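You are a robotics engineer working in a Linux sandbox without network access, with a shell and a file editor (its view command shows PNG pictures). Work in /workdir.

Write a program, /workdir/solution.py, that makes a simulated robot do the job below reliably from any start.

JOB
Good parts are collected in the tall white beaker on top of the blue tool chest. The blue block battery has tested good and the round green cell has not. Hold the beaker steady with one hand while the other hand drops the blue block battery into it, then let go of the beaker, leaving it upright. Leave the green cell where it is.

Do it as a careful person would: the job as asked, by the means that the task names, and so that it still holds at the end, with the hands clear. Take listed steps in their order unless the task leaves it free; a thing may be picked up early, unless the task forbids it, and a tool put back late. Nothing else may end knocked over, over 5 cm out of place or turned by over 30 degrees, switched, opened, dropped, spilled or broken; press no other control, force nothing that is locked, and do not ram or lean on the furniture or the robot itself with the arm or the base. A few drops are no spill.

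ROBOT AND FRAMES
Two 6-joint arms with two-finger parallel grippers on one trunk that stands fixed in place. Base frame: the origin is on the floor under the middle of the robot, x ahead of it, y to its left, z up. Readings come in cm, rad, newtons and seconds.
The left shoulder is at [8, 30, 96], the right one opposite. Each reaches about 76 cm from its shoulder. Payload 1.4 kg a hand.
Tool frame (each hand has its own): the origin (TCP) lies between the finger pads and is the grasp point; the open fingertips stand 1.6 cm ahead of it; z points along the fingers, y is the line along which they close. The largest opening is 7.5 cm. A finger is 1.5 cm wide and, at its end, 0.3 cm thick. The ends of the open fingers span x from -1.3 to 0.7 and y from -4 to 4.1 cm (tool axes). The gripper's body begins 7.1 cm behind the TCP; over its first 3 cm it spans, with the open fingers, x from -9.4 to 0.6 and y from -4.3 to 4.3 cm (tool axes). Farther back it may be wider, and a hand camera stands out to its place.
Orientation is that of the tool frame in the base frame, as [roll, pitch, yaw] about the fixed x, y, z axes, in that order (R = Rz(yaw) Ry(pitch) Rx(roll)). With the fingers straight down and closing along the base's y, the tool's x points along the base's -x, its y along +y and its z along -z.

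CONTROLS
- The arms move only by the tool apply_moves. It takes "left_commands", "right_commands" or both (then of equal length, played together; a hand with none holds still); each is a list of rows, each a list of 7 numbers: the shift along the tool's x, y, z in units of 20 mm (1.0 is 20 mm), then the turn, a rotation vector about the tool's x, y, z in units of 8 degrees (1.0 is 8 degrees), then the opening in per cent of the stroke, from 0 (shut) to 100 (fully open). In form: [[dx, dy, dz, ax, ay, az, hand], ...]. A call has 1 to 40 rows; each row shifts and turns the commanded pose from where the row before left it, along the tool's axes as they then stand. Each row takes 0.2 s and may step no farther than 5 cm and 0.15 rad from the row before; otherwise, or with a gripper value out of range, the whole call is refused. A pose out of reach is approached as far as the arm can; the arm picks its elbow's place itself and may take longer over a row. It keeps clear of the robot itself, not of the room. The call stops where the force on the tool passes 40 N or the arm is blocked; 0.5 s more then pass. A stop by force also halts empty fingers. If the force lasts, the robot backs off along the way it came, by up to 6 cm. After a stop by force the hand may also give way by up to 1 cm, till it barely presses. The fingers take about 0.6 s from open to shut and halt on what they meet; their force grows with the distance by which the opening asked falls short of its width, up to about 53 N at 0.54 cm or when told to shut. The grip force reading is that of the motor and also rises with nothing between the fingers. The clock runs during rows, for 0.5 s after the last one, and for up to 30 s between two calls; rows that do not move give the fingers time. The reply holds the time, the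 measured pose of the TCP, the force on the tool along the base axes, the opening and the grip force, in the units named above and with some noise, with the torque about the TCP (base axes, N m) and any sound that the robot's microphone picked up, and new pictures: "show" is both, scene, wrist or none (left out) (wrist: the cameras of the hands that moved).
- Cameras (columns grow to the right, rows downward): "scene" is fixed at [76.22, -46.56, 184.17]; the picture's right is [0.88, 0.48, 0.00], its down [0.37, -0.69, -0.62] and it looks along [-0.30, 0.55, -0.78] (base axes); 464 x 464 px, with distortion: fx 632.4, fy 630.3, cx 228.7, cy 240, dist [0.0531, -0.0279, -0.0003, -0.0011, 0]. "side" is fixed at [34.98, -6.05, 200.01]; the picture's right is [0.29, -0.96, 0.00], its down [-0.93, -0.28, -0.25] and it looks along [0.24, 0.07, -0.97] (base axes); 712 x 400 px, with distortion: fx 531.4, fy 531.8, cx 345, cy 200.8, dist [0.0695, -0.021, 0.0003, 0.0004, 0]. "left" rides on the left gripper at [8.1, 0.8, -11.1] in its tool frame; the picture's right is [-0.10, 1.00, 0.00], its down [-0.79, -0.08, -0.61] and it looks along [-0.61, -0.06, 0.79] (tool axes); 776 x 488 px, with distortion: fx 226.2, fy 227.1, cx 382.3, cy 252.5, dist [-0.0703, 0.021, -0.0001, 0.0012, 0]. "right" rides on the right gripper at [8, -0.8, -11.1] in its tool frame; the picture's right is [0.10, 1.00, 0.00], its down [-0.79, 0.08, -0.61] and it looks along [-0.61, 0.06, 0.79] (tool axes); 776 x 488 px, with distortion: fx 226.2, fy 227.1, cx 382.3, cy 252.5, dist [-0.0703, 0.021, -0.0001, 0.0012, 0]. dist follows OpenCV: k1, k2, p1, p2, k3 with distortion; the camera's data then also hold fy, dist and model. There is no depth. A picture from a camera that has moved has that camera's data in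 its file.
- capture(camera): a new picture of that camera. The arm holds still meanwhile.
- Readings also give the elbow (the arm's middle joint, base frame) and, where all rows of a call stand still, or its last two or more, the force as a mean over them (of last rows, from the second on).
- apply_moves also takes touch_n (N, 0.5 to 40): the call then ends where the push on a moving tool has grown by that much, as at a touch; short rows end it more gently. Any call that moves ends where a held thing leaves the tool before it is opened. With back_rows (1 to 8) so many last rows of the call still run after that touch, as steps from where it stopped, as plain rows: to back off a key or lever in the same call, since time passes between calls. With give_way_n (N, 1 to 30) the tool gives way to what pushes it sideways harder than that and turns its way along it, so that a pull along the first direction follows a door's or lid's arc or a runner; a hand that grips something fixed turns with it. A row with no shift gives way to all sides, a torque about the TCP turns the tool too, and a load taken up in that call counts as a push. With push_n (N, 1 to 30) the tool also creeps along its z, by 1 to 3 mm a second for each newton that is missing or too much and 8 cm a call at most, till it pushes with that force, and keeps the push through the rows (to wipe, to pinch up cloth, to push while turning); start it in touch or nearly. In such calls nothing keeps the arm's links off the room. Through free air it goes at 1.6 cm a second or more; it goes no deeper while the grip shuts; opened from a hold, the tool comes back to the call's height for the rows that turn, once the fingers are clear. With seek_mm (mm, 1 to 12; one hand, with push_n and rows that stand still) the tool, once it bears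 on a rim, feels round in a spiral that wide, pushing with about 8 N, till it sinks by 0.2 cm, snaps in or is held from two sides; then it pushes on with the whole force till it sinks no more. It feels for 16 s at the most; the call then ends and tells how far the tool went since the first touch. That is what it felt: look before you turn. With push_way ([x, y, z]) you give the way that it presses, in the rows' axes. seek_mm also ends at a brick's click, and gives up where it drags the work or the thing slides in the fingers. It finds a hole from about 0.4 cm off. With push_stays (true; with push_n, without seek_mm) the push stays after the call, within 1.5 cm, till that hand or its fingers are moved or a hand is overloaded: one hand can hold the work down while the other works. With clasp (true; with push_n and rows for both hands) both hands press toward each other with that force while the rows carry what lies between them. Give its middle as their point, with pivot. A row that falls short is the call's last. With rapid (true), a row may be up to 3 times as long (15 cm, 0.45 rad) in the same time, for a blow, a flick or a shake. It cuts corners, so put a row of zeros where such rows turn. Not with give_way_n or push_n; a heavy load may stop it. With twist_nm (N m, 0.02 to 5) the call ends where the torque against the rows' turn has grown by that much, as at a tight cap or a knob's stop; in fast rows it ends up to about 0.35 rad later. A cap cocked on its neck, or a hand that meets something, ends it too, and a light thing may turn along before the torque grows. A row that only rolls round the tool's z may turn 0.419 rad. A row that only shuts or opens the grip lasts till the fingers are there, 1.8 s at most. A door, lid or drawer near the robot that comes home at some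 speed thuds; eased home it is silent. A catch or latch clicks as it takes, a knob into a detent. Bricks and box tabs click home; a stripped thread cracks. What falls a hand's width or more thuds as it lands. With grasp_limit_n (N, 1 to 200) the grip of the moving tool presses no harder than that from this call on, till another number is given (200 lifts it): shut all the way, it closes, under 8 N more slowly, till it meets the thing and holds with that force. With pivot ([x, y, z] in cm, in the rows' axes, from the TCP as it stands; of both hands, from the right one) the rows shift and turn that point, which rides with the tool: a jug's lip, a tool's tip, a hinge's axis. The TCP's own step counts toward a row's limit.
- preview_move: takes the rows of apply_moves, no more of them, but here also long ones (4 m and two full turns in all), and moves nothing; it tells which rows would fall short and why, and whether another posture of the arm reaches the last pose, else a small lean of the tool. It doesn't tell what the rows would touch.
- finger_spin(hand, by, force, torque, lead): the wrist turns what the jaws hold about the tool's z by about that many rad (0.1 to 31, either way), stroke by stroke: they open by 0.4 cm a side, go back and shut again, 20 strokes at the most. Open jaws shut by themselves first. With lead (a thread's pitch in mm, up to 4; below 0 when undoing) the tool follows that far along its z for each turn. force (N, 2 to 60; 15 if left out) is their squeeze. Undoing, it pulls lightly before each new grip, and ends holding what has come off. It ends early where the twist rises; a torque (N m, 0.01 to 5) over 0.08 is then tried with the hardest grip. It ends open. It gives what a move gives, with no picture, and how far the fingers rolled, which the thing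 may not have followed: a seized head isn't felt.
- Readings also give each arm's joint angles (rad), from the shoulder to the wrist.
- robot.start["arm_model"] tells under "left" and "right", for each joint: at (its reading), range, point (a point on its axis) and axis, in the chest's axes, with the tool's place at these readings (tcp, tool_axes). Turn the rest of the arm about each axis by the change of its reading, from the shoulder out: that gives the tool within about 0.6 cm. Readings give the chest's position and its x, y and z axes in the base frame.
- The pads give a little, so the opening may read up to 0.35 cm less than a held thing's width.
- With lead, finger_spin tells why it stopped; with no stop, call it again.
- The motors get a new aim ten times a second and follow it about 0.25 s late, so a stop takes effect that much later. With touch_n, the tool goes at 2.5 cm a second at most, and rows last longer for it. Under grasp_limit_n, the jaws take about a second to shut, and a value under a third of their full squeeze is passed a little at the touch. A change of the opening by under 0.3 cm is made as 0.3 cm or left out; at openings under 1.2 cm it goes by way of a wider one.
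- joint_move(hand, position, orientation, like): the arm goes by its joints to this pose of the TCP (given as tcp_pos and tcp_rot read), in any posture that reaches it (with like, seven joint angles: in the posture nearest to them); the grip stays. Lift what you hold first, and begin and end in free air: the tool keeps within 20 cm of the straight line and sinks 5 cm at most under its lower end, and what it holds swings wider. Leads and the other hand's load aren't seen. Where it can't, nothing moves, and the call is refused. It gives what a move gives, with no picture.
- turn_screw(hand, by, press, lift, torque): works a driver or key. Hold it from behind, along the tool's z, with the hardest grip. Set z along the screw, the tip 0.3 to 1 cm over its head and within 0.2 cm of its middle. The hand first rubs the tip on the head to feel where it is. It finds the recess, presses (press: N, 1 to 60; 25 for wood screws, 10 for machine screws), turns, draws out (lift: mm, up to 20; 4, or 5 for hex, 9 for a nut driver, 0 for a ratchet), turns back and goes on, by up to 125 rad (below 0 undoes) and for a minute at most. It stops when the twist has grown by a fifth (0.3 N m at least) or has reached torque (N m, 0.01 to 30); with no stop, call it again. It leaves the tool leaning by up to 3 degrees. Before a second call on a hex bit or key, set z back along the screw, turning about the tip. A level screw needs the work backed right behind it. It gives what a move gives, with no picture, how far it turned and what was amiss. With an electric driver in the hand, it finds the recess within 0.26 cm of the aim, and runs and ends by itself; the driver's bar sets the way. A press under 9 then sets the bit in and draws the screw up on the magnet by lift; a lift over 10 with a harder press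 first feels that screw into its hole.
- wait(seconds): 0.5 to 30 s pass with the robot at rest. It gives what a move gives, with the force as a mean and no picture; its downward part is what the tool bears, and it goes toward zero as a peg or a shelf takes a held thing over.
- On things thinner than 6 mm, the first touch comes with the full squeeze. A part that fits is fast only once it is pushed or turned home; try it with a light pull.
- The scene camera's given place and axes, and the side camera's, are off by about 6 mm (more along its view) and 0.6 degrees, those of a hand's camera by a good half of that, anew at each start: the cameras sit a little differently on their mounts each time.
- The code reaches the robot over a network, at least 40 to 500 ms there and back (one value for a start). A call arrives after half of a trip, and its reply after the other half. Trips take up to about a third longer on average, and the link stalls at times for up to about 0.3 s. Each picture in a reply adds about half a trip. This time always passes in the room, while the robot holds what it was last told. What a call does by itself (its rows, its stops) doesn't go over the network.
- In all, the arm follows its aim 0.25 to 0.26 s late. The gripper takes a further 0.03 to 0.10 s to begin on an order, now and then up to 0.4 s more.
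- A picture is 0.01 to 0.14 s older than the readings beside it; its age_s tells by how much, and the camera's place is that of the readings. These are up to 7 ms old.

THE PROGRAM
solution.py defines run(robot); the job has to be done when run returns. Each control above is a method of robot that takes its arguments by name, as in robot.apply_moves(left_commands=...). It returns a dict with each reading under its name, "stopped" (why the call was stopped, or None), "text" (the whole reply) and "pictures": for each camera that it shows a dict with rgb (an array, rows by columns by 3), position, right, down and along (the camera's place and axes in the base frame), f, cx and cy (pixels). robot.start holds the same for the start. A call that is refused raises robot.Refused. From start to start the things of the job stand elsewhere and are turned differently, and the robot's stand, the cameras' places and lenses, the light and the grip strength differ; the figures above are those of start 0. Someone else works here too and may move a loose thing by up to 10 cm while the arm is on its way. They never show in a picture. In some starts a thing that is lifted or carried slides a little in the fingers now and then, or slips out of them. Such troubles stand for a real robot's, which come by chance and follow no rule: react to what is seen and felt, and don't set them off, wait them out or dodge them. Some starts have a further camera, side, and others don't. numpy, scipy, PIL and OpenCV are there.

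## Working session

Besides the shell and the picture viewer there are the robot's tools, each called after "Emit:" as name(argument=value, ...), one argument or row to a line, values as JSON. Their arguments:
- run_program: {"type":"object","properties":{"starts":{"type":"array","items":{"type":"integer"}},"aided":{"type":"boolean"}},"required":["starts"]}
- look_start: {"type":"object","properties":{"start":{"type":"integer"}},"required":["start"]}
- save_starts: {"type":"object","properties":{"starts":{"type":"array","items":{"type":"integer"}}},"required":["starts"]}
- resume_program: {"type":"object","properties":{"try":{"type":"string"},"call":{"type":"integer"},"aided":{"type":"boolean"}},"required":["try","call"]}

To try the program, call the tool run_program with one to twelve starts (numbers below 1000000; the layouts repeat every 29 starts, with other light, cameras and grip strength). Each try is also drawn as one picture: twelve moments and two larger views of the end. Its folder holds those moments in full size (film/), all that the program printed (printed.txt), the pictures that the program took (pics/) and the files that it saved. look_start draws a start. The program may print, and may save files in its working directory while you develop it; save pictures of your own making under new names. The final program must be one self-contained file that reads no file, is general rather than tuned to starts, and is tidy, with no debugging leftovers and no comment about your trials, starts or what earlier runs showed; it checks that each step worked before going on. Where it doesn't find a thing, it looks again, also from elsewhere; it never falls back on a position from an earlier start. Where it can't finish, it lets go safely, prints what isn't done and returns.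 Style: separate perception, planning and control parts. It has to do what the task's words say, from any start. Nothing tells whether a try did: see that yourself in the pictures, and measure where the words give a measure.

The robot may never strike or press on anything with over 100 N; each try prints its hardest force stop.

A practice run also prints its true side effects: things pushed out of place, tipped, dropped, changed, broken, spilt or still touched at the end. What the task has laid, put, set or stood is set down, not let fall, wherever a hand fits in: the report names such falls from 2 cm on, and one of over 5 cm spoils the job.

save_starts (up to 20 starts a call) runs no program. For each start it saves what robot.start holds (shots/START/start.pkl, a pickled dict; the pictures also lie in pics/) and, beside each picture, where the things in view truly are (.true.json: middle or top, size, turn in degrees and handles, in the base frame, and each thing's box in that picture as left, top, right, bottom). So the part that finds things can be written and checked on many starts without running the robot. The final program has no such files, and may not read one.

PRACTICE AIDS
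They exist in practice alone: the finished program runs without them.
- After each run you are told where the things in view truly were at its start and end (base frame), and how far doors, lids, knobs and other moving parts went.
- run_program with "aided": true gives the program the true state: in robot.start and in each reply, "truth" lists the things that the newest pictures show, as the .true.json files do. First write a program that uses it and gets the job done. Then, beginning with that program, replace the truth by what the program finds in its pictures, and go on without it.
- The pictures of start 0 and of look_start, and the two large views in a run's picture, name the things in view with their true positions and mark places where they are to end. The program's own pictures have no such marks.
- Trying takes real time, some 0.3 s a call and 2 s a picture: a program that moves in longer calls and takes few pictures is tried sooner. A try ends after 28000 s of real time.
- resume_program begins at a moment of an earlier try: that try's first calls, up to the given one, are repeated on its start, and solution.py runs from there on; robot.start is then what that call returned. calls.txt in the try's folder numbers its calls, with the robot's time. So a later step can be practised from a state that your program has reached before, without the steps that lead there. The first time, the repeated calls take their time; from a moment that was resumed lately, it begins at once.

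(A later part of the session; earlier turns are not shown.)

```bash
cd /workdir && cat dev/p1_percep.py
```

```text
# ======================================================================================
# Perception: outlines of known shapes are laid on the edges in the pictures
# ======================================================================================

BLUE, BRIGHT, ANY = range(3)         # an edge has blue inside, brighter inside, or any contrast
EDGE_SCALE = (0.05, 0.05, 0.04)      # the slope at which an edge counts as half sure
EDGE_BLOOM = np.array([0.4, 0.5, 0.0])   # pixels by which an edge shows outside its place
DIRECTIONS = 16


@dataclass
class Outline:
    """Points on a thing's edges; seen from the camera, the inside is left of each tangent."""
    points: np.ndarray
    tangents: np.ndarray
    kinds: np.ndarray
    shown: np.ndarray


@dataclass
class Chest:
    place: np.ndarray
    name, roughness = "chest", 0.1

    def outline(self, place, eye):
        """The line between the mat and the blue lip."""
        local, inward = [], []
        for axis, count in ((0, 30), (1, 20)):
            for side, along in grid([-1, 1], np.linspace(-0.96, 0.96, count)):
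                local.append(np.r_[np.roll([side, along], axis) * MAT_HALF, 0])
                inward.append(np.r_[np.roll([-side, 0], axis), 0])
        yaw = place[..., None, 2]
        points = foot(place)[..., None, :] + turned(np.array(local), yaw)
        inward = turned(np.array(inward), yaw)
        height = eye[..., None, 2] - TOP_Z - LIP_HEIGHT
        over_lip = dot(eye[..., None, :] - points, inward) < 0
        points = points + over_lip[..., None] * (LIP_HEIGHT * UP - LIP_WIDTH * (height < 0)[..., None] * inward)
        return Outline(points, np.cross(UP, inward), np.full(len(local), BLUE), over_lip | (height > 0.5))

    def hides(self, eye, points):
        """Whether the blue lip lies on the line of sight to these points, before or behind them."""
        eye, points = self.local(eye), self.local(points)
        rays = points - eye
        blur = 0.1 + 0.003 * length(rays)
        entry = (np.maximum(np.abs(eye[:2]) - MAT_HALF, 0) / (np.abs(rays[..., :2]) + 1e-6)).max(-1)
        slope = rays[..., :2] / np.maximum(-rays[..., 2:], 1e-3)
        high, low = ((np.abs(eye[:2] + (eye[2] - z)[..., None] * slope) - MAT_HALF).max(-1)
                     for z in (LIP_HEIGHT + blur, -blur))
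        return ((entry > 0) & (eye[2] + entry * rays[..., 2] < LIP_HEIGHT + blur)
                | (np.maximum(high, low) > -blur) & (np.minimum(high, low) < LIP_WIDTH + blur))

    def local(self, points):
        """Points in the chest's axes: depth, side and height over the mat."""
        return turned(points - foot(self.place), -self.place[2])

    def admits(self, places):
        """Whether a thing can be at these places."""
        return (np.abs(self.local(foot(places))[..., :2]) < MAT_HALF - 0.4).all(-1)

    def places(self, step, inset):
        """Places all over the mat."""
        half = MAT_HALF - inset
        local = grid(np.arange(-half[0], half[0], step), np.arange(-half[1], half[1], step), [0.0])
        return (turned(local, self.place[2]) + self.place) * [1, 1, 0]


@dataclass
class Beaker:
    place: np.ndarray
    name, roughness = "beaker", 0.1

    def outline(self, place, eye):
        """The rim, both flanks and the near side of the foot."""
        base = foot(place)[..., None, :]
        to_eye = eye[..., None, :] - base
        facing, height = azimuth(to_eye), to_eye[..., 2]
        taper = (RIM_RADIUS - FOOT_RADIUS) / BEAKER_HEIGHT
        flank = np.arccos(np.clip((FOOT_RADIUS + taper * height) / length(to_eye[..., :2]), 0, 0.99))
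        around, rise = np.linspace(-np.pi, np.pi, 36, endpoint=False), np.linspace(0.1, 0.95, 14)
        angle = facing + np.concatenate([around + 0 * flank, flank + 0 * rise, -flank + 0 * rise,
                                         flank * np.linspace(-0.8, 0.8, 6)], -1)
        z = BEAKER_HEIGHT * np.r_[np.ones(36), rise, rise, np.zeros(6)]
        on_rim, on_foot = z == BEAKER_HEIGHT, z == 0
        points = base + (FOOT_RADIUS + taper * z - 0.2 * on_foot)[:, None] * heading(angle) + z[:, None] * UP
        tangents = np.where((on_rim | on_foot)[:, None], heading(angle + np.pi / 2), UP)
        from_above = height > BEAKER_HEIGHT + 0.06 * length(to_eye)
        shown = ~on_rim | from_above | (np.cos(angle - facing) > np.cos(flank))
        return Outline(points, tangents, np.where(on_rim & from_above, BRIGHT, ANY), shown)

    def hides(self, eye, points):
        """Whether the beaker stands between the eye and these points."""
        rays, centre = points - eye, (self.place - eye)[:2]
        span = length(rays[..., :2]) + 1e-6
        along = rays[..., :2] @ centre / span
        half_chord = np.sqrt(np.maximum((RIM_RADIUS + 0.2) ** 2 - centre @ centre + along ** 2, 0))
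        leaves = np.minimum((along + half_chord) / span, 1)
        return ((half_chord > 0) & (along > 0) & (along - half_chord < span)
                & (eye[2] + leaves * rays[..., 2] < RIM_Z + 0.2))

    def admits(self, places):
        return apart(places, self.place) > FOOT_RADIUS


@dataclass
class Battery:
    place: np.ndarray
    size: tuple = STANDING
    name, roughness = "battery", 0.12

    def outline(self, place, eye):
        """The silhouette of the block."""
        half, axes = np.array(self.size) / 2, np.eye(3)
        local, first, second = [], [], []
        for k in range(3):
            for a, b in grid([-1, 1], [-1, 1]):
                u, v = a * axes[(k + 1) % 3], b * axes[(k + 2) % 3]
                for along in np.linspace(-0.7, 0.7, 1 + int(1.7 * self.size[k])):
                    local.append((u + v + along * axes[k] + UP) * half)
                    first.append(u)
                    second.append(v)
        yaw = place[..., None, 2]
        points = foot(place)[..., None, :] + turned(np.array(local), yaw)
        first, second = turned(np.array(first), yaw), turned(np.array(second), yaw)
        to_eye = eye[..., None, :] - points
        sees_first, sees_second = dot(to_eye, first) > 0, dot(to_eye, second) > 0
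        tangents = np.cross(first, second) * np.where(sees_first, 1, -1)[..., None]
        return Outline(points, tangents, np.full(len(local), BLUE), sees_first != sees_second)

    def core(self):
        """Points spread through the block's inside."""
        local = (grid(*[[-0.3, 0, 0.3]] * 3) + UP / 2) * self.size
        return foot(self.place) + turned(local, self.place[2])

    def hides(self, eye, points):
        return np.zeros(points.shape[:-1], bool)


@dataclass
class Fingers:
    """Both fingertips, in tool axes; their place is (opening, 0, 0)."""
    place: np.ndarray
    name, roughness = "fingers", 0.0
    CORNERS = np.array([(-4.0, 0.0, -3.3), (-0.72, 0.0, 1.37), (0.62, 0.0, 1.38), (0.62, 0.29, 1.35),
                        (0.64, 0.74, -1.33), (0.64, 1.51, -3.2)])
    COUNTS = (8, 3, 1, 7, 6)

    def outline(self, place, eye):
        """The silhouettes of the dark fingers against what lies behind them."""
        steps = np.repeat(np.diff(self.CORNERS, axis=0), self.COUNTS, 0)
        share = np.concatenate([(np.arange(count) + 0.7) / (count + 0.4) for count in self.COUNTS])
        one = np.repeat(self.CORNERS[:-1], self.COUNTS, 0) + share[:, None] * steps
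        outward = np.repeat([[0, 0.5, 0], [0, -0.5, 0]], len(one), 0)
        points = np.vstack([one, one * [1, -1, 1]]) + place[..., None, :1] * outward
        tangents = np.vstack([steps, steps * [-1, 1, -1]])
        return Outline(points, tangents / length(tangents)[:, None], np.full(len(outward), BRIGHT),
                       np.ones(points.shape[:-1], bool))


class View:
    """One picture with its lens and its edges.

    name is the camera's error in the belief, and pose(error) gives the camera's place and axes.
    blockers are balls (x, y, z, radius) that fill the robot's parts.
    """

    def __init__(self, picture, name, pose, blockers):
        self.name, self.pose, self.blockers = name, pose, blockers
        self.focal = np.array([picture["f"], picture.get("fy", picture["f"])])
        self.centre = np.array([picture["cx"], picture["cy"]])
        self.dist = np.array(picture.get("dist", np.zeros(5)), float)
        rgb = cv2.GaussianBlur(np.asarray(picture["rgb"], np.float32), (0, 0), 0.8)
        self.size = np.array(rgb.shape[1::-1])
        red, green, blue = cv2.split(rgb)
        blueness = np.clip((blue - np.maximum(red, 0.9 * green)) / (blue + red + 20), 0, 0.3)
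        greenness = np.clip((green - np.maximum(red, 0.75 * blue)) / (green + red + 20), 0, 0.3)
        self.tint = blueness - greenness
        layers = np.dstack([blueness, np.log(rgb + 25)])
        self.slopes = [cv2.Sobel(layers, cv2.CV_32F, dx, 1 - dx, scale=0.125) for dx in (1, 0)]
        self.maps = {}

    def project(self, points, pose):
        """Pixels of points (..., n, 3), and whether they lie in the picture."""
        eye, axes = pose
        local = (points - eye[..., None, :]) @ transposed(axes)
        depth = np.maximum(local[..., 2], 0.5)
        x, y = local[..., 0] / depth, local[..., 1] / depth
        k1, k2, p1, p2, k3 = self.dist
        r2 = np.minimum(x * x + y * y, 5.0)
        gain = 1 + r2 * (k1 + r2 * (k2 + r2 * k3))
        u = (x * gain + 2 * p1 * x * y + p2 * (r2 + 2 * x * x)) * self.focal[0] + self.centre[0]
        v = (y * gain + 2 * p2 * x * y + p1 * (r2 + 2 * y * y)) * self.focal[1] + self.centre[1]
        inside = (depth > 1) & (r2 < 5) & (u > 3) & (v > 3) & (u < self.size[0] - 4) & (v < self.size[1] - 4)
        return np.stack([u, v], -1), inside

    def trace(self, outline, pose):
        """Pixels, inward normals and visibility of an outline."""
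        pixels, inside = self.project(outline.points, pose)
        step = self.project(outline.points + 0.05 * outline.tangents, pose)[0] - pixels
        normals = step[..., ::-1] * [1, -1] / (length(step)[..., None] + 1e-9)
        return pixels - EDGE_BLOOM[outline.kinds][..., None] * normals, normals, inside & outline.shown

    def clear(self, eye, points, things):
        """Whether neither the robot nor one of these things stands between the eye and the points."""
        rays, centres = points - eye, self.blockers[:, :3] - eye
        reach = length(rays)[..., None]
        nearest = rays @ centres.T / reach
        along = np.clip(nearest, 0, reach)
        hidden = (dot(centres, centres) - 2 * along * nearest + along ** 2 < self.blockers[:, 3] ** 2).any(-1)
        for thing in things:
            hidden |= thing.hides(eye, points)
        return ~hidden

    def unhidden(self, eye, thing, things):
        """Which points of a thing's outline neither the robot nor the other things hide."""
        others = [other for other in things if other is not thing]
        return self.clear(eye, thing.outline(thing.place, eye).points, others)

    @staticmethod
    def sample(image, pixels):
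        flat = pixels.reshape(-1, 2).astype(np.float32)
        padded = np.resize(flat, (-(-len(flat) // 1000), 1000, 2))
        values = cv2.remap(image, padded, None, cv2.INTER_LINEAR)
        return values.reshape(-1, *image.shape[2:])[:len(flat)].reshape(pixels.shape[:-1] + image.shape[2:])

    @staticmethod
    def edge_rater(dx, dy, kind):
        """From the layers' slopes, a function that rates an edge of this kind (0 to 1) by its normal."""
        if kind == ANY:
            xx, xy, yy = (dot(a[..., 1:], b[..., 1:]) for a, b in ((dx, dx), (dx, dy), (dy, dy)))
        else:
            x, y = (d[..., 0].copy() if kind == BLUE else dot(d[..., 1:], np.float32([1, 1, 1]) / 3) for d in (dx, dy))

        def rate(c, s):
            if kind == ANY:
                across = np.abs(c * c * xx + 2 * c * s * xy + s * s * yy)
                slope = np.sqrt(across) - np.sqrt(np.abs(xx + yy - across))
            else:
                slope = c * x + s * y - np.abs(c * y - s * x)
            slope = np.maximum(slope, 0)
            return slope / (slope + EDGE_SCALE[kind])
        return rate

    def edge_maps(self, kind, slack):
        """At half size, for each direction, how near a fitting edge each pixel is."""
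        if (kind, slack) not in self.maps:
            if slack == 0:
                rate = self.edge_rater(*self.slopes, kind)
                normals = heading(np.arange(DIRECTIONS) * 2 * np.pi / DIRECTIONS).astype(np.float32)
                maps = [cv2.dilate(rate(c, s), np.ones((2, 2), np.uint8))[1::2, 1::2] for c, s, _ in normals]
            else:
                maps = [cv2.GaussianBlur(cv2.dilate(fine, np.ones((2 * slack + 1,) * 2, np.uint8)), (0, 0), 0.6 * slack)
                        for fine in self.edge_maps(kind, 0)]
            self.maps[kind, slack] = np.array(maps)
        return self.maps[kind, slack]

    def support(self, outline, pose, tolerance, clear):
        """How far the edges speak for each of many outlines that may lie off by tolerance pixels."""
        slack = min((0, 1, 2, 3, 5, 8), key=lambda half: abs(2 * half + 1 - tolerance))
        pixels, normals, shown = self.trace(outline, pose)
        column, row = np.moveaxis(np.clip(pixels / 2 + 0.25, 0, self.size // 2 - 1).astype(int), -1, 0)
        direction = np.rint(azimuth(normals) * DIRECTIONS / (2 * np.pi)).astype(int) % DIRECTIONS
        values = np.zeros(shown.shape)
        for kind in np.unique(outline.kinds):
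            values += (outline.kinds == kind) * self.edge_maps(kind, slack)[direction, row, column]
        return ((values - 0.12) * (shown & clear)).sum(-1) / np.maximum(outline.shown.sum(-1), 1)

    def nearest_edges(self, pixels, normals, kinds, reach, units):
        """Offset along each normal to the likeliest edge within reach, in units of so many pixels, and its rating."""
        offsets = np.arange(-reach, reach + 0.1, 0.5)
        tangents = normals[:, ::-1] * [1, -1]
        spots = (pixels[:, None, None] + offsets[:, None, None] * (units * normals)[:, None, None]
                 + np.array([-1.5, 0, 1.5])[:, None] * tangents[:, None, None])
        dx, dy = (self.sample(image, spots).mean(2) for image in self.slopes)
        rating = np.choose(kinds[:, None], [self.edge_rater(dx, dy, kind)(normals[:, :1], normals[:, 1:])
                                            for kind in (BLUE, BRIGHT, ANY)])
        left, middle, right = rating[:, :-2], rating[:, 1:-1], rating[:, 2:]
        peaks = middle * ((middle > left) & (middle >= right))
        rows, best = np.arange(len(pixels)), np.argmax(peaks / (1 + (2 * offsets[1:-1] / reach) ** 2), 1)
        bend = np.minimum(left + right - 2 * middle, -1e-6)[rows, best]
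        return offsets[1:-1][best] + np.clip(0.25 * (left - right)[rows, best] / bend, -0.25, 0.25), peaks[rows, best]


class Belief:
    """Named values, the things' places and the cameras' errors, with their joint covariance."""

    def __init__(self, sizes):
        ends = np.cumsum(list(sizes.values()))
        self.index = {name: np.arange(end - size, end) for (name, size), end in zip(sizes.items(), ends)}
        self.mean, self.cov = np.zeros(ends[-1]), np.eye(ends[-1])

    def __getitem__(self, name):
        return self.mean[self.index[name]]

    def reset(self, name, value, sigma):
        index = self.index[name]
        self.mean[index] = value
        self.cov[index] = self.cov[:, index] = 0
        self.loosen(name, sigma)

    def loosen(self, name, sigma):
        self.cov[self.index[name], self.index[name]] += np.square(sigma)

    def spread(self, name):
        """A matrix that turns unit noise into this value's uncertainty."""
        return np.linalg.cholesky(self.cov[np.ix_(self.index[name], self.index[name])]).T


@dataclass
class Fit:
    mean: np.ndarray
    cov: np.ndarray
    met: dict           # for each view and thing, how many outline points lie on an edge
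    in_view: dict       # how many could have
    weight: dict        # and what each counts, which is less for a thing that shows small

    def share(self, name, least=12):
        """The largest share of a thing's outline that lies on edges, over the views that show it."""
        return max((self.met[key] / max(count, least) for key, count in self.in_view.items() if key[1] == name),
                   default=0)

    def evidence(self, name):
        """How many more outline points of a thing, or in a view, lie on edges than chance could put there."""
        return sum(max(self.weight[key] * (self.met[key] - 0.35 * count), -3)
                   for key, count in self.in_view.items() if name in key)

    def is_close(self, name):
        """Whether most of a thing's outline lies on edges in all views taken together."""
        return sum(self.met[key] - 0.72 * count for key, count in self.in_view.items() if key[1] == name) > 0

    def covers(self, name, least=16):
        """Whether some view has enough of a thing's outline in sight to tell if it is there."""
        return any(count >= least for key, count in self.in_view.items() if key[1] == name)


def edge_terms(belief, mean, view, thing, clear, reach):
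    """For one outline in one view: offsets to the edges, their ratings and how they change with the belief.

    Offsets count in pixels, or in the outline's roughness (cm) where a thing is so near that this is more.
    """
    index = np.r_[belief.index[view.name], belief.index[thing.name]]
    trial = mean[index] + 1e-4 * np.eye(len(index) + 1, len(index), -1)
    pose = view.pose(trial[:, :-3])
    outline = thing.outline(trial[:, -3:], pose[0])
    pixels, normals, shown = view.trace(outline, pose)
    used = shown.all(0) & clear & (np.ptp(np.broadcast_to(outline.kinds, shown.shape), axis=0) == 0)
    slopes = np.zeros((used.sum(), len(mean)))
    if not used.any():
        return np.zeros(0), np.zeros(0), slopes
    pixels, normals, kinds = pixels[:, used], normals[0, used], np.broadcast_to(outline.kinds, shown.shape)[0, used]
    units = np.clip(thing.roughness * view.focal[0] / length(outline.points[0, used] - pose[0][0]), 1, 3)[:, None]
    slopes[:, index] = dot(pixels[1:] - pixels[0], normals).T / 1e-4 / units
    return (*view.nearest_edges(pixels[0], normals, kinds, reach, units), slopes)


def fit_outlines(belief, views, things, reach, start=None):
    """The belief adjusted till the things' outlines lie on edges that are at most reach pixels away."""
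    mean = belief.mean if start is None else start
    prior = np.linalg.inv(belief.cov)
    pairs = []
    for view in views:
        eye = view.pose(mean[belief.index[view.name]])[0]
        for thing in things:
            pairs.append((view, thing, view.unhidden(eye, thing, things)))
    for reach in (*np.geomspace(reach, 3, 4), 3, 3):
        terms = [edge_terms(belief, mean, *pair, reach) for pair in pairs]
        offsets, ratings, slopes = (np.concatenate(part) for part in zip(*terms))
        step = np.zeros(len(mean))
        for _ in range(4):
            weights = ratings / (1 + ((offsets - slopes @ step) / (0.3 * reach)) ** 2) ** 2 / (0.4 * reach) ** 2
            information = slopes.T * weights @ slopes + prior
            step = np.linalg.solve(information, slopes.T * weights @ offsets + prior @ (belief.mean - mean))
        mean = mean + step
    keys = [(view.name, thing.name) for view, thing, _ in pairs]
    met = [((np.abs(offset - slope @ step) < 1.3) & (rating > 0.15)).sum() for offset, rating, slope in terms]
    in_view = [len(offset) for offset, _, _ in terms]
    weight = [min(0.2 * view.focal[0] / length(foot(thing.place) - view.pose(mean[belief.index[view.name]])[0]), 1)
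              for view, thing, _ in pairs]
    return Fit(mean, np.linalg.inv(information), *(dict(zip(keys, values)) for values in (met, in_view, weight)))


def climb(score, candidates, spread, tolerance, rounds=3):
    """The best few candidates and their scores, found by trying ever closer around the leaders."""
    random = np.random.default_rng(0)
    for k in range(rounds):
        scores = np.concatenate([score(part, tolerance / 2 ** k)
                                 for part in np.array_split(candidates, 1 + len(candidates) // 1500)])
        leaders = np.argsort(-scores)[:max(40 >> k, 8)]
        best, scores = candidates[leaders], scores[leaders]
        scatter = random.normal(size=(800, len(spread))) @ spread / 2 ** k
        candidates = np.vstack([best, best[random.integers(len(best), size=len(scatter))] + scatter])
    return best, scores


def find_camera(belief, view, things, tolerance):
    """The fit for a camera that may be far off, with the things taken as known."""
    index, mean, spread = belief.index[view.name], belief[view.name], 1.3 * belief.spread(view.name)
    clear = [view.unhidden(view.pose(mean)[0], thing, things) for thing in things]

    def oddness(errors):
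        return length((errors - mean) @ np.linalg.inv(spread)) ** 2

    def score(errors, pixels):
        pose = view.pose(errors)
        outlines = (thing.outline(np.tile(thing.place, (len(errors), 1)), pose[0]) for thing in things)
        return (sum(view.support(outline, pose, pixels, part) for outline, part in zip(outlines, clear))
                - 0.003 * oddness(errors))

    errors = mean + np.random.default_rng(1).normal(size=(2500, len(mean))) @ spread
    fits = []
    for error in (mean, *climb(score, errors, 0.35 * spread, tolerance)[0][:3]):
        start = belief.mean.copy()
        start[index] = error
        fits.append(fit_outlines(belief, [view], things, 6, start))
    return max(fits, key=lambda fit: sum(fit.met.values()) - 0.4 * sum(fit.in_view.values())
               - 0.25 * oddness(fit.mean[index]))


def find_thing(belief, views, thing, places, spread, others):
    """The thing at the place, near one of these, that the views speak for most; and its score."""
    poses = [view.pose(belief[view.name]) for view in views]
    middle = foot(places.mean(0))

    def score(candidates, tolerance):
        total = np.zeros(len(candidates))
        for view, pose in zip(views, poses):
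            seen = view.clear(pose[0], foot(candidates) + 2 * UP, ()) if others else np.ones(len(candidates), bool)
            outline = thing.outline(candidates[seen], pose[0])
            clear = sum(other.hides(pose[0], outline.points) for other in others) == 0
            total[seen] += view.support(outline, pose, tolerance * view.focal[0] / length(middle - pose[0]), clear)
        return total - sum(~other.admits(candidates) for other in others)

    best, scores = climb(score, places, np.diag(spread), 1.3 * spread[0])
    return replace(thing, place=best[0]), scores[0]


def rigid_pose(eye, axes):
    """The pose function of a camera whose error is a small turn and a shift."""
    return lambda error: (eye + error[..., 3:], axes @ Rotation.from_rotvec(error[..., :3]).as_matrix())


def given_pose(picture):
    return np.array(picture["position"], float), np.array([picture[k] for k in ("right", "down", "along")], float)
```

```bash
cd /workdir && cat dev/p2_plan.py dev/p3_route.py dev/dbg.py
```

```text
# ======================================================================================
# Planning: the arms' kinematics, gaps to the things around, stances and routes
# ======================================================================================

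FINGERTIP = np.array([0.65, 0.0, 1.45])      # the corner on the camera's side, in tool axes
STORED_FROM = -6.5                           # the chest's depth from which other things are stored on it
# Rows of balls that fill a finger: z, half thickness, radius and the x of each ball, in tool axes.
FINGER_ROWS = ((0.9, 0.2, 0.7, (0,)), (-0.3, 0.25, 0.7, (0, -1)), (-1.7, 0.4, 0.75, (-0.1, -1.2, -2.3)),
               (-3.2, 0.7, 0.95, (-0.3, -2, -3.6)), (-4.7, 1.05, 1.2, (-0.5, -2.2, -3.9, -5.5)),
               (-6.2, 1.15, 1.35, (-0.6, -2.5, -4.4, -6.3, -8.2)))
FINGER_BALLS = np.array([(x, side * half, z, radius) for z, half, radius, xs in FINGER_ROWS
                         for x in xs for side in (-1, 1)])
BODY_BALLS = np.array([(x, y, -8.5, 1.7) for x in (-0.8, -3.2, -5.6, -8) for y in (-3, -1, 1, 3)]
                      + [(-8.3, 0, -10.8, 1.7)] + [(-4.4, 0, z, 3.2) for z in (-11, -14, -17)])
CAMERA_BALLS = np.array([(x, 0.06 * x + 0.3, 0.1 * x - 12.9, 0.8) for x in (0, 1.6, 3.2, 4.8, 6.4)]
                        + [(8.7, 0.85, -12, 1.8)])
FINGERS = slice(0, len(FINGER_BALLS))
NOT_FINGERS = slice(FINGERS.stop, None)
CAMERA = slice(FINGERS.stop + len(BODY_BALLS), FINGERS.stop + len(BODY_BALLS) + len(CAMERA_BALLS))


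def tool_axes(bearing, tilt):
    """Tool axes as columns, for fingers that point along a bearing, tilted up from straight down."""
    bearing, tilt = np.broadcast_arrays(bearing, tilt)
    z = np.sin(tilt)[..., None] * heading(bearing) - np.cos(tilt)[..., None] * UP
    y = heading(bearing + np.pi / 2)
    return np.stack([np.cross(y, z), y, z], -1)


class Arm:
    """One arm's kinematics. Its error is how far the six joints and the base lie from their readings."""
    OFFSET, UPPER, FORE, CRANK, WRIST = 2.0, 26.4, 25.226, 0.2402, 7.4
    TOOL = np.array([4.4, 0.0, 16.63])

    def __init__(self, side, model, chest_position):
        self.side = side
        self.mirror = 1.0 if side == "left" else -1.0
        self.limits = np.delete(model["range"], 2, 0).T
        self.base = np.add(chest_position, model["point"][0] * np.array([1, 1, 0]))
        self.error = np.zeros(9)

    def chain(self, joints, error):
        """The tool's place and axes, and the points and directions along the arm."""
        q = joints + error[..., :6]
        out, across = heading(-self.mirror * q[..., 0]), heading(np.pi / 2 - self.mirror * q[..., 0])

        def leaning(angle):
            return np.sin(angle)[..., None] * out + np.cos(angle)[..., None] * UP

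        shoulder = self.base + error[..., 6:] + self.OFFSET * out
        elbow = shoulder + self.UPPER * leaning(q[..., 1])
        knuckle = elbow + self.FORE * leaning(q[..., 1] + q[..., 2] - self.CRANK)
        ahead = leaning(q[..., 1:4].sum(-1))
        under = np.cross(across, ahead)
        wrist = knuckle + self.WRIST * ahead
        swing, roll = self.mirror * (q[..., 4:5] - np.pi / 2), -self.mirror * q[..., 5:6]
        z = np.cos(swing) * ahead + np.sin(swing) * across
        x = np.cos(roll) * under + np.sin(roll) * np.cross(z, under)
        axes = np.stack([x, np.cross(z, x), z], -1)
        return wrist + axes @ self.TOOL, axes, (shoulder, elbow, knuckle, wrist, ahead, under, across)

    def pose(self, joints):
        """Where the tool truly is at these joint readings."""
        return self.chain(joints, self.error)[:2]

    def read_pose(self, joints):
        """Where the robot takes the tool to be at these joint readings."""
        return self.chain(joints, np.zeros(9))[:2]

    def solve(self, position, axes, spare=0.4):
        """Joint readings that put the tool truly at a pose, and whether it is reached with room to spare."""
        wrist = position - axes @ self.TOOL - self.base - self.error[6:]
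        bearing = azimuth(wrist)
        out, across = heading(bearing), heading(bearing + np.pi / 2)
        x, z = axes[..., 0], axes[..., 2]
        pitch = np.arctan2(dot(z, out), z[..., 2]) % (2 * np.pi)
        under = np.cos(pitch)[..., None] * out - np.sin(pitch)[..., None] * UP
        far = dot(wrist, out) - self.OFFSET - self.WRIST * np.sin(pitch)
        high = wrist[..., 2] - self.WRIST * np.cos(pitch)
        span = np.hypot(far, high)
        bend = np.arccos(np.clip((span ** 2 - self.UPPER ** 2 - self.FORE ** 2)
                                 / (2 * self.UPPER * self.FORE), -1, 1))
        lift = np.arctan2(far, high) - np.arctan2(self.FORE * np.sin(bend), self.UPPER + self.FORE * np.cos(bend))
        joints = np.stack([-self.mirror * bearing, lift, bend + self.CRANK, pitch - lift - bend - self.CRANK,
                           np.pi / 2 + self.mirror * np.arcsin(np.clip(dot(z, across), -1, 1)),
                           -self.mirror * np.arctan2(dot(x, np.cross(z, under)), dot(x, under))], -1)
        joints = joints - self.error[:6]
        inside = np.minimum(joints - self.limits[0], self.limits[1] - joints).min(-1)
        return joints, ((self.UPPER + self.FORE - span > spare) & (inside > 0.15 * spare)
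                        & (joints[..., 2] > self.CRANK + 0.03))

    def bearing_to(self, place):
        return azimuth(place - self.base)

    def balls(self, joints, opening):
        """Balls (x, y, z, radius) that fill the hand and the arm."""
        position, axes, (shoulder, elbow, knuckle, wrist, ahead, under, across) = self.chain(joints, self.error)
        hand = np.vstack([FINGER_BALLS, BODY_BALLS, CAMERA_BALLS * [1, self.mirror, 1, 1]])
        outward = np.zeros((len(hand), 3))
        outward[FINGERS, 1] = np.sign(FINGER_BALLS[:, 1]) / 2
        local = hand[:, :3] + outward * np.asarray(opening)[..., None, None]
        forearm = knuckle - elbow
        crank = 5.5 * np.cross(forearm, across) / self.FORE
        links = ([(wrist - 4.5 * under, 3.4), (wrist - 7.5 * under, 3.6), (wrist - 5 * under - 3.5 * ahead, 2.8),
                  (knuckle, 4.2), (elbow, 5.0)]
                 + [(elbow + t * forearm + (1 - t) * crank, 3.8) for t in (0.15, 0.35, 0.55, 0.75)]
                 + [(shoulder + t * (elbow - shoulder), 3.8) for t in (0.25, 0.5, 0.75)])
        centres = np.concatenate([position[..., None, :] + local @ transposed(axes),
                                  np.stack([centre for centre, _ in links], -2)], -2)
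        return with_radius(centres, np.r_[hand[:, 3], [radius for _, radius in links]])


def with_radius(centres, radius):
    return np.concatenate([centres, np.broadcast_to(radius, centres.shape[:-1])[..., None]], -1)


def battery_balls(battery):
    """Balls that fill the battery as it rests on the mat."""
    half = np.array(battery.size) / 2
    local = grid(*(np.linspace(0.85 - h, h - 0.85, round(h / 0.75)) for h in half)) + half * UP
    return with_radius(foot(battery.place) + turned(local, battery.place[2]), 1.1)


def cell_balls(place):
    """Balls that cover the cell, whichever way it lies."""
    if place is None:
        return np.zeros((0, 4))
    return with_radius(foot(place) + 0.5 * UP + 2.0 * np.vstack([[0, 0, 0], heading(np.arange(6) * np.pi / 3)]), 1.2)


def ball_gap(balls, others):
    """The smallest gap between each set of balls and one other set."""
    if not len(others):
        return np.full(balls.shape[:-2], np.inf)
    a, b = balls[..., :3] - others[0, :3], others[:, :3] - others[0, :3]
    squares = dot(a, a)[..., None] + dot(b, b) - 2 * a @ b.T
    return ((np.sqrt(np.maximum(squares, 0)) - others[:, 3]).min(-1) - balls[..., 3]).min(-1)


def box_distance(points, low, high):
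    outside = np.maximum(np.subtract(low, points), points - high)
    return length(np.maximum(outside, 0)) + np.minimum(outside.max(-1), 0)


def beaker_gap(balls, beaker):
    """The smallest gap between each set of balls and the beaker's wall."""
    height = balls[..., 2] - TOP_Z
    radius = np.interp(height, [0, BEAKER_HEIGHT], [FOOT_RADIUS, RIM_RADIUS]) - WALL / 2
    distance = np.hypot(length(balls[..., :2] - beaker.place[:2]) - radius, np.maximum(height - BEAKER_HEIGHT, 0))
    return (distance - WALL / 2 - balls[..., 3]).min(-1)


def furniture_gap(balls, chest):
    """The smallest gap between each set of balls and the chest with its lip and handles."""
    local = chest.local(balls[..., :3])
    depth, width = MAT_HALF + LIP_WIDTH
    body = box_distance(local, (-depth, -width, -TOP_Z), (depth, width, 0))
    handles = box_distance(local, (-depth - 4, -width - 7, -TOP_Z), (depth, width, -3.5))
    off_lip = np.abs((np.abs(local[..., :2]) - MAT_HALF).max(-1) - LIP_WIDTH / 2) - LIP_WIDTH / 2
    lip = np.hypot(np.maximum(off_lip, 0), np.maximum(local[..., 2] - LIP_HEIGHT, 0))
    return (np.minimum(np.minimum(body, handles), lip) - balls[..., 3]).min(-1)


def room_gap(balls, chest):
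    """Like furniture_gap, but also for the walls and for what is stored on the back of the top."""
    local = chest.local(balls[..., NOT_FINGERS, :3])
    stored = box_distance(local, (STORED_FROM, -MAT_HALF[1], 0), (*MAT_HALF, 4))
    walls = np.minimum(MAT_HALF[0] + 3 - local[..., 0], local[..., 1] + MAT_HALF[1] + 32)
    return np.minimum(furniture_gap(balls, chest), (np.minimum(stored, walls) - balls[..., NOT_FINGERS, 3]).min(-1))


def shortfall(gap, wanted):
    """A cost that rises as a gap shrinks below the wanted one."""
    return np.maximum(1 - gap / wanted, 0) ** 2


def route(arm, start, goal, gap_of, margin):
    """Joint waypoints from start to goal that keep the margin, or None.

    gap_of(joints) gives the gap to everything around; close to either end less than the margin will do.
    """
    ends = np.array([start, goal])
    end_gaps, end_points = gap_of(ends), arm.balls(ends, 0.0)[:, ::6, :3]

    def is_free(joints):
        points = arm.balls(joints, 0.0)[:, None, ::6, :3]
        travel = length(points - end_points).mean(-1)
        return gap_of(joints) >= np.minimum(margin, (end_gaps - 0.3 + 0.15 * travel).min(1))

    def leg_is_free(a, b):
        return is_free(np.linspace(a, b, 3 + int(length((b - a) * levers) / 1.2))).all()

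    levers = np.array([50, 40, 35, 25, 18, 12])
    if leg_is_free(start, goal):
        return [goal]
    random = np.random.default_rng(0)
    for spread in (6, 12, 20):
        samples = (start + random.uniform(-0.1, 1.1, (500, 1)).clip(0, 1) * (goal - start)
                   + random.normal(0, spread, (500, 6)) * [1, 1.5, 1.5, 1, 0.5, 0.3] / levers)
        samples = samples[arm.solve(*arm.pose(samples), spare=0.6)[1] & (samples[:, 2] > arm.CRANK + 0.2)]
        nodes = np.vstack([ends, samples[is_free(samples)][:150]])
        legs = length((nodes[:, None] - nodes) * levers) + 3
        checked = set()
        for _ in range(400):
            before = shortest_path(legs, directed=False, indices=1, return_predecessors=True)[1]
            if before[0] < 0:
                break
            way = [0]
            while way[-1] != 1:
                way.append(before[way[-1]])
            for a, b in zip(way, way[1:]):
                if (a, b) not in checked and not leg_is_free(nodes[a], nodes[b]):
                    legs[a, b] = legs[b, a] = np.inf
                    break
                checked.add((a, b))
            else:
                return list(nodes[way[1:]])
    return None


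def gap_function(arm, scene, obstacles, opening, load):
    """A function that gives, for joint readings, the gap from the arm and its load to everything around.

    A load also has to stay over the mat, where it can be taken up again if it slips.
    """
    def gap_of(joints):
        balls = arm.balls(joints, opening)
        gaps = [room_gap(balls, scene.chest)]
        if load is not None:
            held = load_balls(load + [0, 0, 0, 0.3], *arm.pose(joints))
            inside = (MAT_HALF - np.abs(scene.chest.local(held[..., :3].mean(-2))[..., :2])).min(-1)
            gaps += [furniture_gap(held, scene.chest) + 1.5, inside + 1]
            balls = np.concatenate([balls, held], -2)
        gaps.append(ball_gap(balls, obstacles))
        if scene.beaker:
            gaps.append(beaker_gap(balls, scene.beaker))
        else:
            above = box_distance(scene.chest.local(balls[..., :3]), (*-MAT_HALF, 0), (*MAT_HALF, BEAKER_HEIGHT))
            gaps.append((above - balls[..., 3]).min(-1))
        return np.min(gaps, axis=0)
    return gap_of


def stand_off(arm, position, axes, gap_of):
    """A place farther off from a pose, for a first look from there."""
    back, up = grid([0, 3, 6], [0, 2, 4, 6]).T
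    shifts = up[:, None] * UP - back[:, None] * heading(azimuth(axes[:, 2]))
    joints, ok = arm.solve(position + shifts, np.broadcast_to(axes, (len(shifts), 3, 3)))
    merit = np.minimum(gap_of(joints), 3.5) - 0.25 * np.abs(length(shifts) - 6) + 0.15 * up
    return position + shifts[np.argmax(np.where(ok, merit, -99))]


def lookout(arm, scene, number):
    """A pose near the body from which a hand's camera overlooks the mat; each number gives another."""
    swing, height, tilt = ((0.25, 24, 52), (-0.15, 28, 50), (0.55, 21, 55))[number % 3]
    target = scene.beaker.place if scene.beaker else scene.chest.place
    bearing = arm.bearing_to(target)
    radius = np.clip(apart(target, arm.base) - 14, 28, 33)
    return (arm.base + radius * heading(bearing + arm.mirror * swing) + height * UP,
            tool_axes(bearing + 0.5 * arm.mirror * swing, tilt * DEG))


def blind_rise(arm, joints, swing):
    """Waypoints that draw a hand in toward its shoulder and raise it, for when the chest's place is unknown."""
    position, axes = arm.pose(joints)
    bearing = -arm.mirror * joints[0]
    drawn_in = arm.base + 20 * heading(bearing) + (position[2] - arm.base[2]) * UP
    raised = arm.base + 26 * heading(swing) + 24 * UP
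    return [arm.solve(drawn_in, axes)[0], arm.solve(raised, tool_axes(swing, 52 * DEG))[0]]


def has_moved(before, now, stance):
    """Whether a thing stands so differently from what a stance was chosen for that it needs a new one."""
    return (apart(now.place, stance.place) > 1.2 or getattr(before, "size", 0) != getattr(now, "size", 0)
            or isinstance(now, Battery) and abs(now.place[2] - stance.place[2]) > 10 * DEG)


def relay_place(taken, down):
    """Where to set the battery down so that the hand points as planned, however it has taken it."""
    return np.r_[down.place[:2], taken.place[2] + azimuth(down.axes[:, 2]) - azimuth(taken.axes[:, 2])]




np.set_printoptions(precision=2,suppress=True,linewidth=220)
import pickle as _pk
_LOG=[]
_TXT=open('log.txt','w'); _print=print
def debug(*a): _print(*a,file=_TXT,flush=True)
def print(*a): _print(*a); debug(*a)
def _truth(r):
    th=r.get('truth'); 
    if th is None: return None
    return th['things'] if isinstance(th,dict) else th
def debug_look(job,hand,name,seen):
    S=job.scene; r=job.link.readings; o=f"t={r['time']:.0f} look {hand.side if hand else 'all'} {name} seen {''.join(sorted(s[:3] for s in seen))}: "
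    for t in (S.beaker,S.battery):
        if t: o+=f"{t.name[:3]} {t.place[:2]} "+(f"{t.place[2]/DEG:.0f} {t.size[2]} " if t.name=='battery' else '')
    f=getattr(S,'lastfit',None)
    if f: o+=' '.join(f'{k[0][:2]}.{k[1][:3]} {f.met[k]}/{f.in_view[k]}' for k in f.met)
    if _truth(r): o+=' TRUE '+' '.join(f"{t['name'][-7:]} {t['centre']} y{t['yaw']:.0f} t{t['tilt']}" for t in _truth(r) if t['name'] in('water beaker','block battery'))
    debug(o)
_acc=Scene.accept
def _accept(s,fit,things): s.lastfit=fit; _acc(s,fit,things)
Scene.accept=_accept
_view=Scene.view
def _v(s,name,picture,postures):
    p=dict(picture); p['rgb']=cv2.imencode('.png',np.asarray(p['rgb'],np.uint8))[1]
    v=_view(s,name,picture,postures); v.id=len(_LOG); _LOG.append(('view',name,p,postures,_truth(_JOB.link.readings),_JOB.link.readings['time'])); return v
Scene.view=_v
def _wrap(n):
    f=getattr(Scene,n)
    def g(s,*a):
        if n=='expect': _LOG.append((n,a[0].name,a[0].place,getattr(a[0],'size',None)))
        else: _LOG.append((n,*([[v.id for v in a[0]],*a[1:]] if a else [])))
        return f(s,*a)
    setattr(Scene,n,g)
for _n in ('update','find_chest','find_cell','expect','forget_battery'): _wrap(_n)
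_init=Job.__init__
def _i(s,robot):
    global _JOB; _JOB=s; _init(s,robot)
    if NO_SIDE: s.fixed_cameras=['scene']
    _LOG.append(('start',{k:v for k,v in robot.start.items() if k!='pictures'}))
Job.__init__=_i
_call=Link.call
def _c(s,control,**a):
    try: return _call(s,control,**a)
    finally:
        h=[l for l in s.readings.get('text','').split('\n') if l.startswith('heard')]
        if h: debug(f"t={s.readings['time']:.0f}",*h)
Link.call=_c
_run=run
def run(robot):
    try: _run(robot)
    finally: _pk.dump(_LOG,open('log.pkl','wb'))
```

```bash
cd /workdir && cat dev/p2b_stance.py; cat sm.py
```

```text
@dataclass
class Stance:
    """A pose of one hand at a thing that stands at place, with the way out of it and what it costs."""
    position: np.ndarray
    axes: np.ndarray
    way_out: np.ndarray
    opening: float
    cost: float
    place: np.ndarray

    def backed(self, distance):
        return self.position + distance * self.way_out, self.axes

    def lifted(self):
        return self.position + 2.0 * UP + 1.5 * self.way_out, self.axes

    def at(self, place):
        """The same stance for the thing at another place."""
        turn = place[2] - self.place[2]
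        return replace(self, position=foot(place) + turned(self.position - foot(self.place), turn), place=place,
                       axes=turned(self.axes.T, turn).T, way_out=turned(self.way_out, turn))


class Options:
    """Stances from the cheapest on, each with the balls that the hand and its load take up in it."""

    def __init__(self, place, position, axes, way_out, opening, cost, balls):
        order = np.argsort(cost)[:np.isfinite(cost).sum()]
        opening = np.broadcast_to(opening, cost.shape)
        self.stances = [Stance(position[i], axes[i], way_out[i], opening[i], cost[i], place) for i in order]
        self.cost, self.balls = cost[order], balls[order]

    def best(self, obstacles, ceiling=np.inf):
        """The cheapest stance that keeps clear of these balls and costs less than the ceiling, or None."""
        best = None
        for first in range(0, len(self.stances), 100):
            if self.cost[first] >= ceiling:
                break
            gap = ball_gap(self.balls[first:first + 100], obstacles)
            cost = np.where(gap > 0.6, self.cost[first:first + 100] + 6 * shortfall(gap, 2.4), np.inf)
            if cost.min() < ceiling:
                best, ceiling = replace(self.stances[first + cost.argmin()], cost=cost.min()), cost.min()
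        return best


def within_reach(arm, position, axes, way_out, distances):
    """Which poses are in reach all along their way out, and the joint readings along it for those."""
    points = position[:, None] + np.array(distances)[:, None] * way_out[:, None]
    joints, ok = arm.solve(points, axes[:, None])
    keep = np.flatnonzero(ok.all(1))
    return keep, joints[keep]


def stretch_cost(arm, joints):
    """Prefers a bent elbow and a wrist that is not swung far."""
    return shortfall(joints[..., 2] - arm.CRANK, 0.7) + 0.3 * (joints[..., 4] - np.pi / 2) ** 2


def flattened(balls):
    return balls.reshape(len(balls), balls.shape[1] * balls.shape[2], 4)


def pinch_options(arm, chest, beaker):
    """Ways to pinch the beaker's wall on the arm's own side, with the fingers lying along the rim."""
    swing, tilt = grid(np.arange(-60, 61, 10) * DEG, np.arange(45, 85, 3) * DEG).T
    bearing = arm.bearing_to(beaker.place) + swing
    axes = tool_axes(bearing, tilt)
    depth = np.minimum(2.0, 4.6 / np.tan(tilt) + 0.1)
    ahead = np.minimum(depth / np.tan(tilt), 1.4 * np.cos(tilt))
    chord = np.minimum(depth * np.tan(tilt), 5.0) + ahead
    sag = RIM_RADIUS - WALL - np.sqrt((RIM_RADIUS - WALL) ** 2 - (chord / 2) ** 2)
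    tip = (foot(beaker.place) + (BEAKER_HEIGHT - depth)[:, None] * UP + (chord / 2 - ahead - 0.25)[:, None] * heading(bearing)
           + (arm.mirror * (RIM_RADIUS - 0.05 - (WALL + sag) / 2))[:, None] * axes[..., 1])
    position = tip - axes @ FINGERTIP
    way_out = np.cos(0.55) * UP - np.sin(0.55) * heading(bearing)
    opening = WALL + sag + 1.9
    keep, joints = within_reach(arm, position, axes, way_out, (0, 2, 4))
    balls = arm.balls(joints, opening[keep, None])
    room = room_gap(balls, chest).min(1)
    cost = (np.where(room > 1, 3 * shortfall(room, 3), np.inf) + stretch_cost(arm, joints[:, 0])
            + (np.maximum(tilt[keep] - 55 * DEG, 0) / (14 * DEG)) ** 2
            + (np.maximum(tilt[keep] - 75 * DEG, 0) / (3 * DEG)) ** 2)
    cost[((swing[keep, None] == swing[keep]) & (cost[:, None] > cost)).any(1)] = np.inf
    return Options(beaker.place, position[keep], axes[keep], way_out[keep], opening[keep], cost, balls[:, 0])


def pick_cost(arm, chest, beaker, position, axes, way_out, opening):
    """For poses at the battery: which are in reach, their cost by how tight they are, and their balls."""
    keep, joints = within_reach(arm, position, axes, way_out, (0, 2.5, 5))
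    balls = arm.balls(joints, opening[keep, None])
    under = furniture_gap(balls[..., NOT_FINGERS, :], chest).min(1)
    around = beaker_gap(balls, beaker).min(1)
    free = (under > 0.6) & (around > 0.6) & (room_gap(balls, chest).min(1) > 0)
    cost = np.where(free, 3 * shortfall(under, 3) + 5 * shortfall(around, 2.5), np.inf)
    return keep, cost + stretch_cost(arm, joints[:, 0]), flattened(balls[:, ::2])


def pick_options(arm, chest, beaker, battery):
    """Ways to take the battery by two opposite faces."""
    quarter, skew, tilt, play, short = grid(range(4), np.arange(-24, 25, 8) * DEG, np.arange(25, 86, 5) * DEG,
                                            [3.0, 1.8], [0.2, 0.9]).T
    bearing = battery.place[2] + quarter * np.pi / 2 + skew
    axes = tool_axes(bearing, tilt)
    width, depth = np.where(quarter % 2, *battery.size[:2]), np.where(quarter % 2, *battery.size[1::-1])
    height = np.maximum(battery.size[2] - 1.3, 0.4 - (axes @ FINGERTIP)[:, 2])
    position = foot(battery.place) + height[:, None] * UP - short[:, None] * heading(bearing)
    way_out = 0.3 * UP - axes[..., 2]
    way_out /= length(way_out)[:, None]
    opening = np.minimum(width * np.cos(skew) + depth * np.abs(np.sin(skew)) + play, STROKE)
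    keep, cost, balls = pick_cost(arm, chest, beaker, position, axes, way_out, opening)
    cost += ((skew / (13 * DEG)) ** 2 + 0.4 * (3 - play) + 0.3 * (width - 1.7) + (short - 0.2)
             + 3 * shortfall(tilt, 60 * DEG) + (np.maximum(tilt - 70 * DEG, 0) / (12 * DEG)) ** 2)[keep]
    return Options(battery.place, position[keep], axes[keep], way_out[keep], opening[keep], cost, balls)


def load_of(stance, battery):
    """The battery's balls in the axes of the tool that has taken it in this stance, midway between the fingers."""
    balls = battery_balls(battery)
    centres = (balls[:, :3] - stance.position) @ stance.axes
    return with_radius(centres - centres.mean(0) * [0, 1, 0], balls[:, 3])


def load_balls(load, position, axes):
    return with_radius(position[..., None, :] + load[:, :3] @ transposed(axes), load[:, 3])


def room_in_mouth(held, beaker):
    """How far inside the beaker's wall each set of balls lies, seen from above."""
    return RIM_RADIUS - WALL - (apart(held[..., :3], beaker.place) + held[..., 3]).max(-1)


def drop_options(arm, chest, beaker, load, opening):
    """Ways to bring a held battery into the beaker's mouth, as low as the fingers allow."""
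    swing, tilt, short, aside, rise = grid(np.arange(-45, 46, 15) * DEG, np.arange(45, 110, 9) * DEG, [0, 0.7, 1.4, 2.0],
                                           arm.mirror * np.array([-0.6, 0, 0.6, 1.2]), [-0.5, 0.5, 1.5, 2.5]).T
    bearing = arm.bearing_to(beaker.place) + swing
    axes = tool_axes(bearing, tilt)
    middle = foot(beaker.place) - short[:, None] * heading(bearing) + aside[:, None] * axes[..., 1]
    position = middle - (axes @ load[:, :3].mean(0)) * [1, 1, 0] + (BEAKER_HEIGHT + rise)[:, None] * UP
    way_out = np.cos(0.2) * UP - np.sin(0.2) * heading(bearing)
    keep, joints = within_reach(arm, position, axes, way_out, (0, 4))
    balls = arm.balls(joints[:, 0], opening)
    held = load_balls(load, position[keep], axes[keep])
    inside = room_in_mouth(held, beaker)
    around = np.minimum(beaker_gap(balls, beaker), room_gap(balls, chest))
    above = (held[..., 2] - held[..., 3]).min(1) - RIM_Z
    cost = np.where((inside > 0.6) & (around > 0.8), 7 * shortfall(inside, 2.2) + 3 * shortfall(around, 1.8), np.inf)
    cost += 0.25 * (above + 3) + 0.5 * stretch_cost(arm, joints[:, 0])
    swept = np.concatenate([balls, held, held - [0, 0, 3, 0]], 1)
    return Options(beaker.place, position[keep], axes[keep], way_out[keep], opening, cost, swept)


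@dataclass
class Plan:
    """Who holds the beaker and how, and what that hand has to move first, if anything."""
    holder: str
    pinch: Stance               # how it takes the beaker
    held_at: np.ndarray         # where the beaker stands for the drop
    balls: np.ndarray           # what the holding arm then takes up
    cost: float
    relay: Stance = None        # how it first sets the battery down for the other hand


def other(side):
    return SIDES[1 - SIDES.index(side)]


def cost_of(choice):
    return choice.cost if choice else np.inf


def cheapest(choices):
    return min(choices, key=cost_of, default=None)


class Planner:
    """Chooses the hands' roles and stances for the things as they stand."""
    RELAY_COST, SHIFT_COST = 4.0, 8.0
    RELEASE_PLAY = 1.1          # how far the fingers open beyond the battery to drop it

    def __init__(self, scene):
        self.arms, self.chest, self.beaker, self.battery = scene.arms, scene.chest, scene.beaker, scene.battery
        self.cell = cell_balls(scene.cell)

    def plan(self):
        """The cheapest plan; things are moved about first only where the job is awkward as they stand."""
        best = self.best_with_pick([self.hold(side, self.beaker.place) for side in SIDES])
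        if cost_of(best) > self.SHIFT_COST + 6:
            best = cheapest([best, self.best_with_pick([hold for side in SIDES for hold in self.shifted_holds(side)])])
        return best

    def best_with_pick(self, holds):
        """The cheapest of these holds once the cost of getting the battery into the other hand is added."""
        holds, best = sorted(filter(None, holds), key=cost_of), None
        for hold in holds:
            pick = hold.cost < cost_of(best) and self.pick(other(hold.holder), hold.balls, Beaker(hold.held_at))
            best = cheapest([best, pick and replace(hold, cost=hold.cost + pick.cost)])
        for hold in holds[:4]:
            if hold.cost + self.RELAY_COST + 1 < cost_of(best):
                best = cheapest([best, self.with_relay(hold)])
        return best or None

    def pinch(self, side):
        return pinch_options(self.arms[side], self.chest, self.beaker).best(self.cell)

    def pick(self, side, obstacles, beaker=None, battery=None):
        options = pick_options(self.arms[side], self.chest, beaker or self.beaker, battery or self.battery)
        return options.best(np.vstack([obstacles, self.cell]))

    def drop(self, side, load, width, obstacles):
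        return drop_options(self.arms[side], self.chest, self.beaker, load, width + self.RELEASE_PLAY).best(obstacles)

    def hold(self, side, place, tries=8):
        """The best way for one hand to hold the beaker at a place and leave room for the other's drop."""
        arm, pinches = self.arms[side], pinch_options(self.arms[side], self.chest, Beaker(place))
        usable = [(pinch.at(self.beaker.place), balls) for pinch, balls in zip(pinches.stances, pinches.balls)
                  if ball_gap(balls, battery_balls(self.battery)) > 1]
        usable = [pair for pair in usable if all(arm.solve(*pair[0].backed(distance))[1] for distance in (0, 4))]
        if not usable:
            return None
        usual = Stance(foot(np.zeros(3)) + 3.2 * UP, tool_axes(np.pi / 2, 60 * DEG), UP, 0, 0, np.zeros(3))
        drops = drop_options(self.arms[other(side)], self.chest, Beaker(place), load_of(usual, Battery(np.zeros(3))),
                             STANDING[0] + self.RELEASE_PLAY)
        best = None
        for pinch, balls in usable[:tries]:
            drop = drops.best(balls, cost_of(best) - pinch.cost)
            if drop:
                best = Plan(side, pinch, place, balls, pinch.cost + drop.cost)
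        return best

    def shifted_holds(self, side):
        """Holds for which this hand moves the beaker a little, toward the other hand."""
        around, start = np.vstack([battery_balls(self.battery), self.cell]), self.beaker.place
        toward = self.arms[other(side)].bearing_to(start) + np.pi
        deepest = max(STORED_FROM - FOOT_RADIUS, self.chest.local(foot(start))[0])
        for distance, turn in grid([3.0, 4.2, 6.0, 8.0, 11.0], np.array([0, -25, 25, -50, 50]) * DEG):
            place = start + distance * heading(toward + turn)
            local = self.chest.local(foot(place))[:2]
            way = with_radius(foot(np.linspace(start, place, 6)) + UP, FOOT_RADIUS)
            if (np.abs(local) < MAT_HALF - FOOT_RADIUS - 0.7).all() and local[0] < deepest and ball_gap(way, around) > 1:
                hold = self.hold(side, place, 3)
                if hold:
                    yield replace(hold, cost=hold.cost + self.SHIFT_COST + 0.5 * distance + 3 * (distance > 5))

    def with_relay(self, hold):
        """A hold before which that hand sets the battery down where the other hand can take it."""
        dropper, pick = self.arms[other(hold.holder)], self.pick(hold.holder, self.cell)
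        if not pick:
            return None

        def promise(down):
            off_square = (down.place[2] - dropper.bearing_to(down.place) + np.pi / 4) % (np.pi / 2) - np.pi / 4
            return (down.cost + 3 * off_square ** 2 + (max(apart(down.place, dropper.base) - 58, 0) / 7) ** 2
                    + 4 * shortfall(apart(down.place, hold.held_at), 16))

        best, tried = None, []
        for down in sorted(self.set_downs(hold.holder, pick), key=promise):
            if len(tried) < 12 and all(apart(down.place, place) > 3 for place in tried):
                tried.append(down.place)
                again = self.pick(dropper.side, hold.balls, Beaker(hold.held_at), replace(self.battery, place=down.place))
                cost = hold.cost + self.RELAY_COST + pick.cost + down.cost + cost_of(again)
                if cost < cost_of(best):
                    best = replace(hold, cost=cost, relay=down)
        return best

    def set_downs(self, side, pick):
        """Ways for a hand that took the battery in this stance to set it down on the open front of the mat."""
        arm, places = self.arms[side], self.chest.places(1.5, 3.0)
        places = places[(self.chest.local(foot(places))[:, 0] < STORED_FROM - 3.5)
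                        & (ball_gap(with_radius(foot(places)[:, None] + UP, 3.5), self.cell) > 0)
                        & (apart(places, self.beaker.place) > RIM_RADIUS + 3.5)]
        stances = [pick.at(np.r_[place[:2], arm.bearing_to(place) + swing + pick.place[2] - azimuth(pick.axes[:, 2])])
                   for place in places for swing in np.arange(-45, 46, 15) * DEG]
        parts = (np.array([getattr(stance, name) for stance in stances])
                 for name in ("position", "axes", "way_out", "opening"))
        keep, cost, balls = pick_cost(arm, self.chest, self.beaker, *parts)
        return [replace(stances[i], cost=value + 0.03 * apart(stances[i].place, pick.place))
                for i, value, gap in zip(keep, cost, ball_gap(balls, self.cell)) if np.isfinite(value) and gap > 1]


import sys,re
for r in sys.argv[1:]:
    print('==',r)
    for l in open(f'runs/{r}/log.txt'):
        l=l.rstrip()
        if l.startswith('route') and l.endswith('4.0'): continue
        if l.startswith('glide'):
            m=re.search(r'glide (\w+) (\d) err \[(.*?)\]',l); e=[float(x) for x in m.group(3).split()]
            if m.group(2)=='0' and max(map(abs,e))<0.7: continue
        l=l.replace('np.float64','').replace('battery','bat').replace('beaker','bkr')
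        l=re.sub(r'(\d\.\d\d)\d+',r'\1',l); l=re.sub(r' \w\w\.che \d+/\d+','',l); l=re.sub(r' +',' ',l)
        print(l[:210])
```

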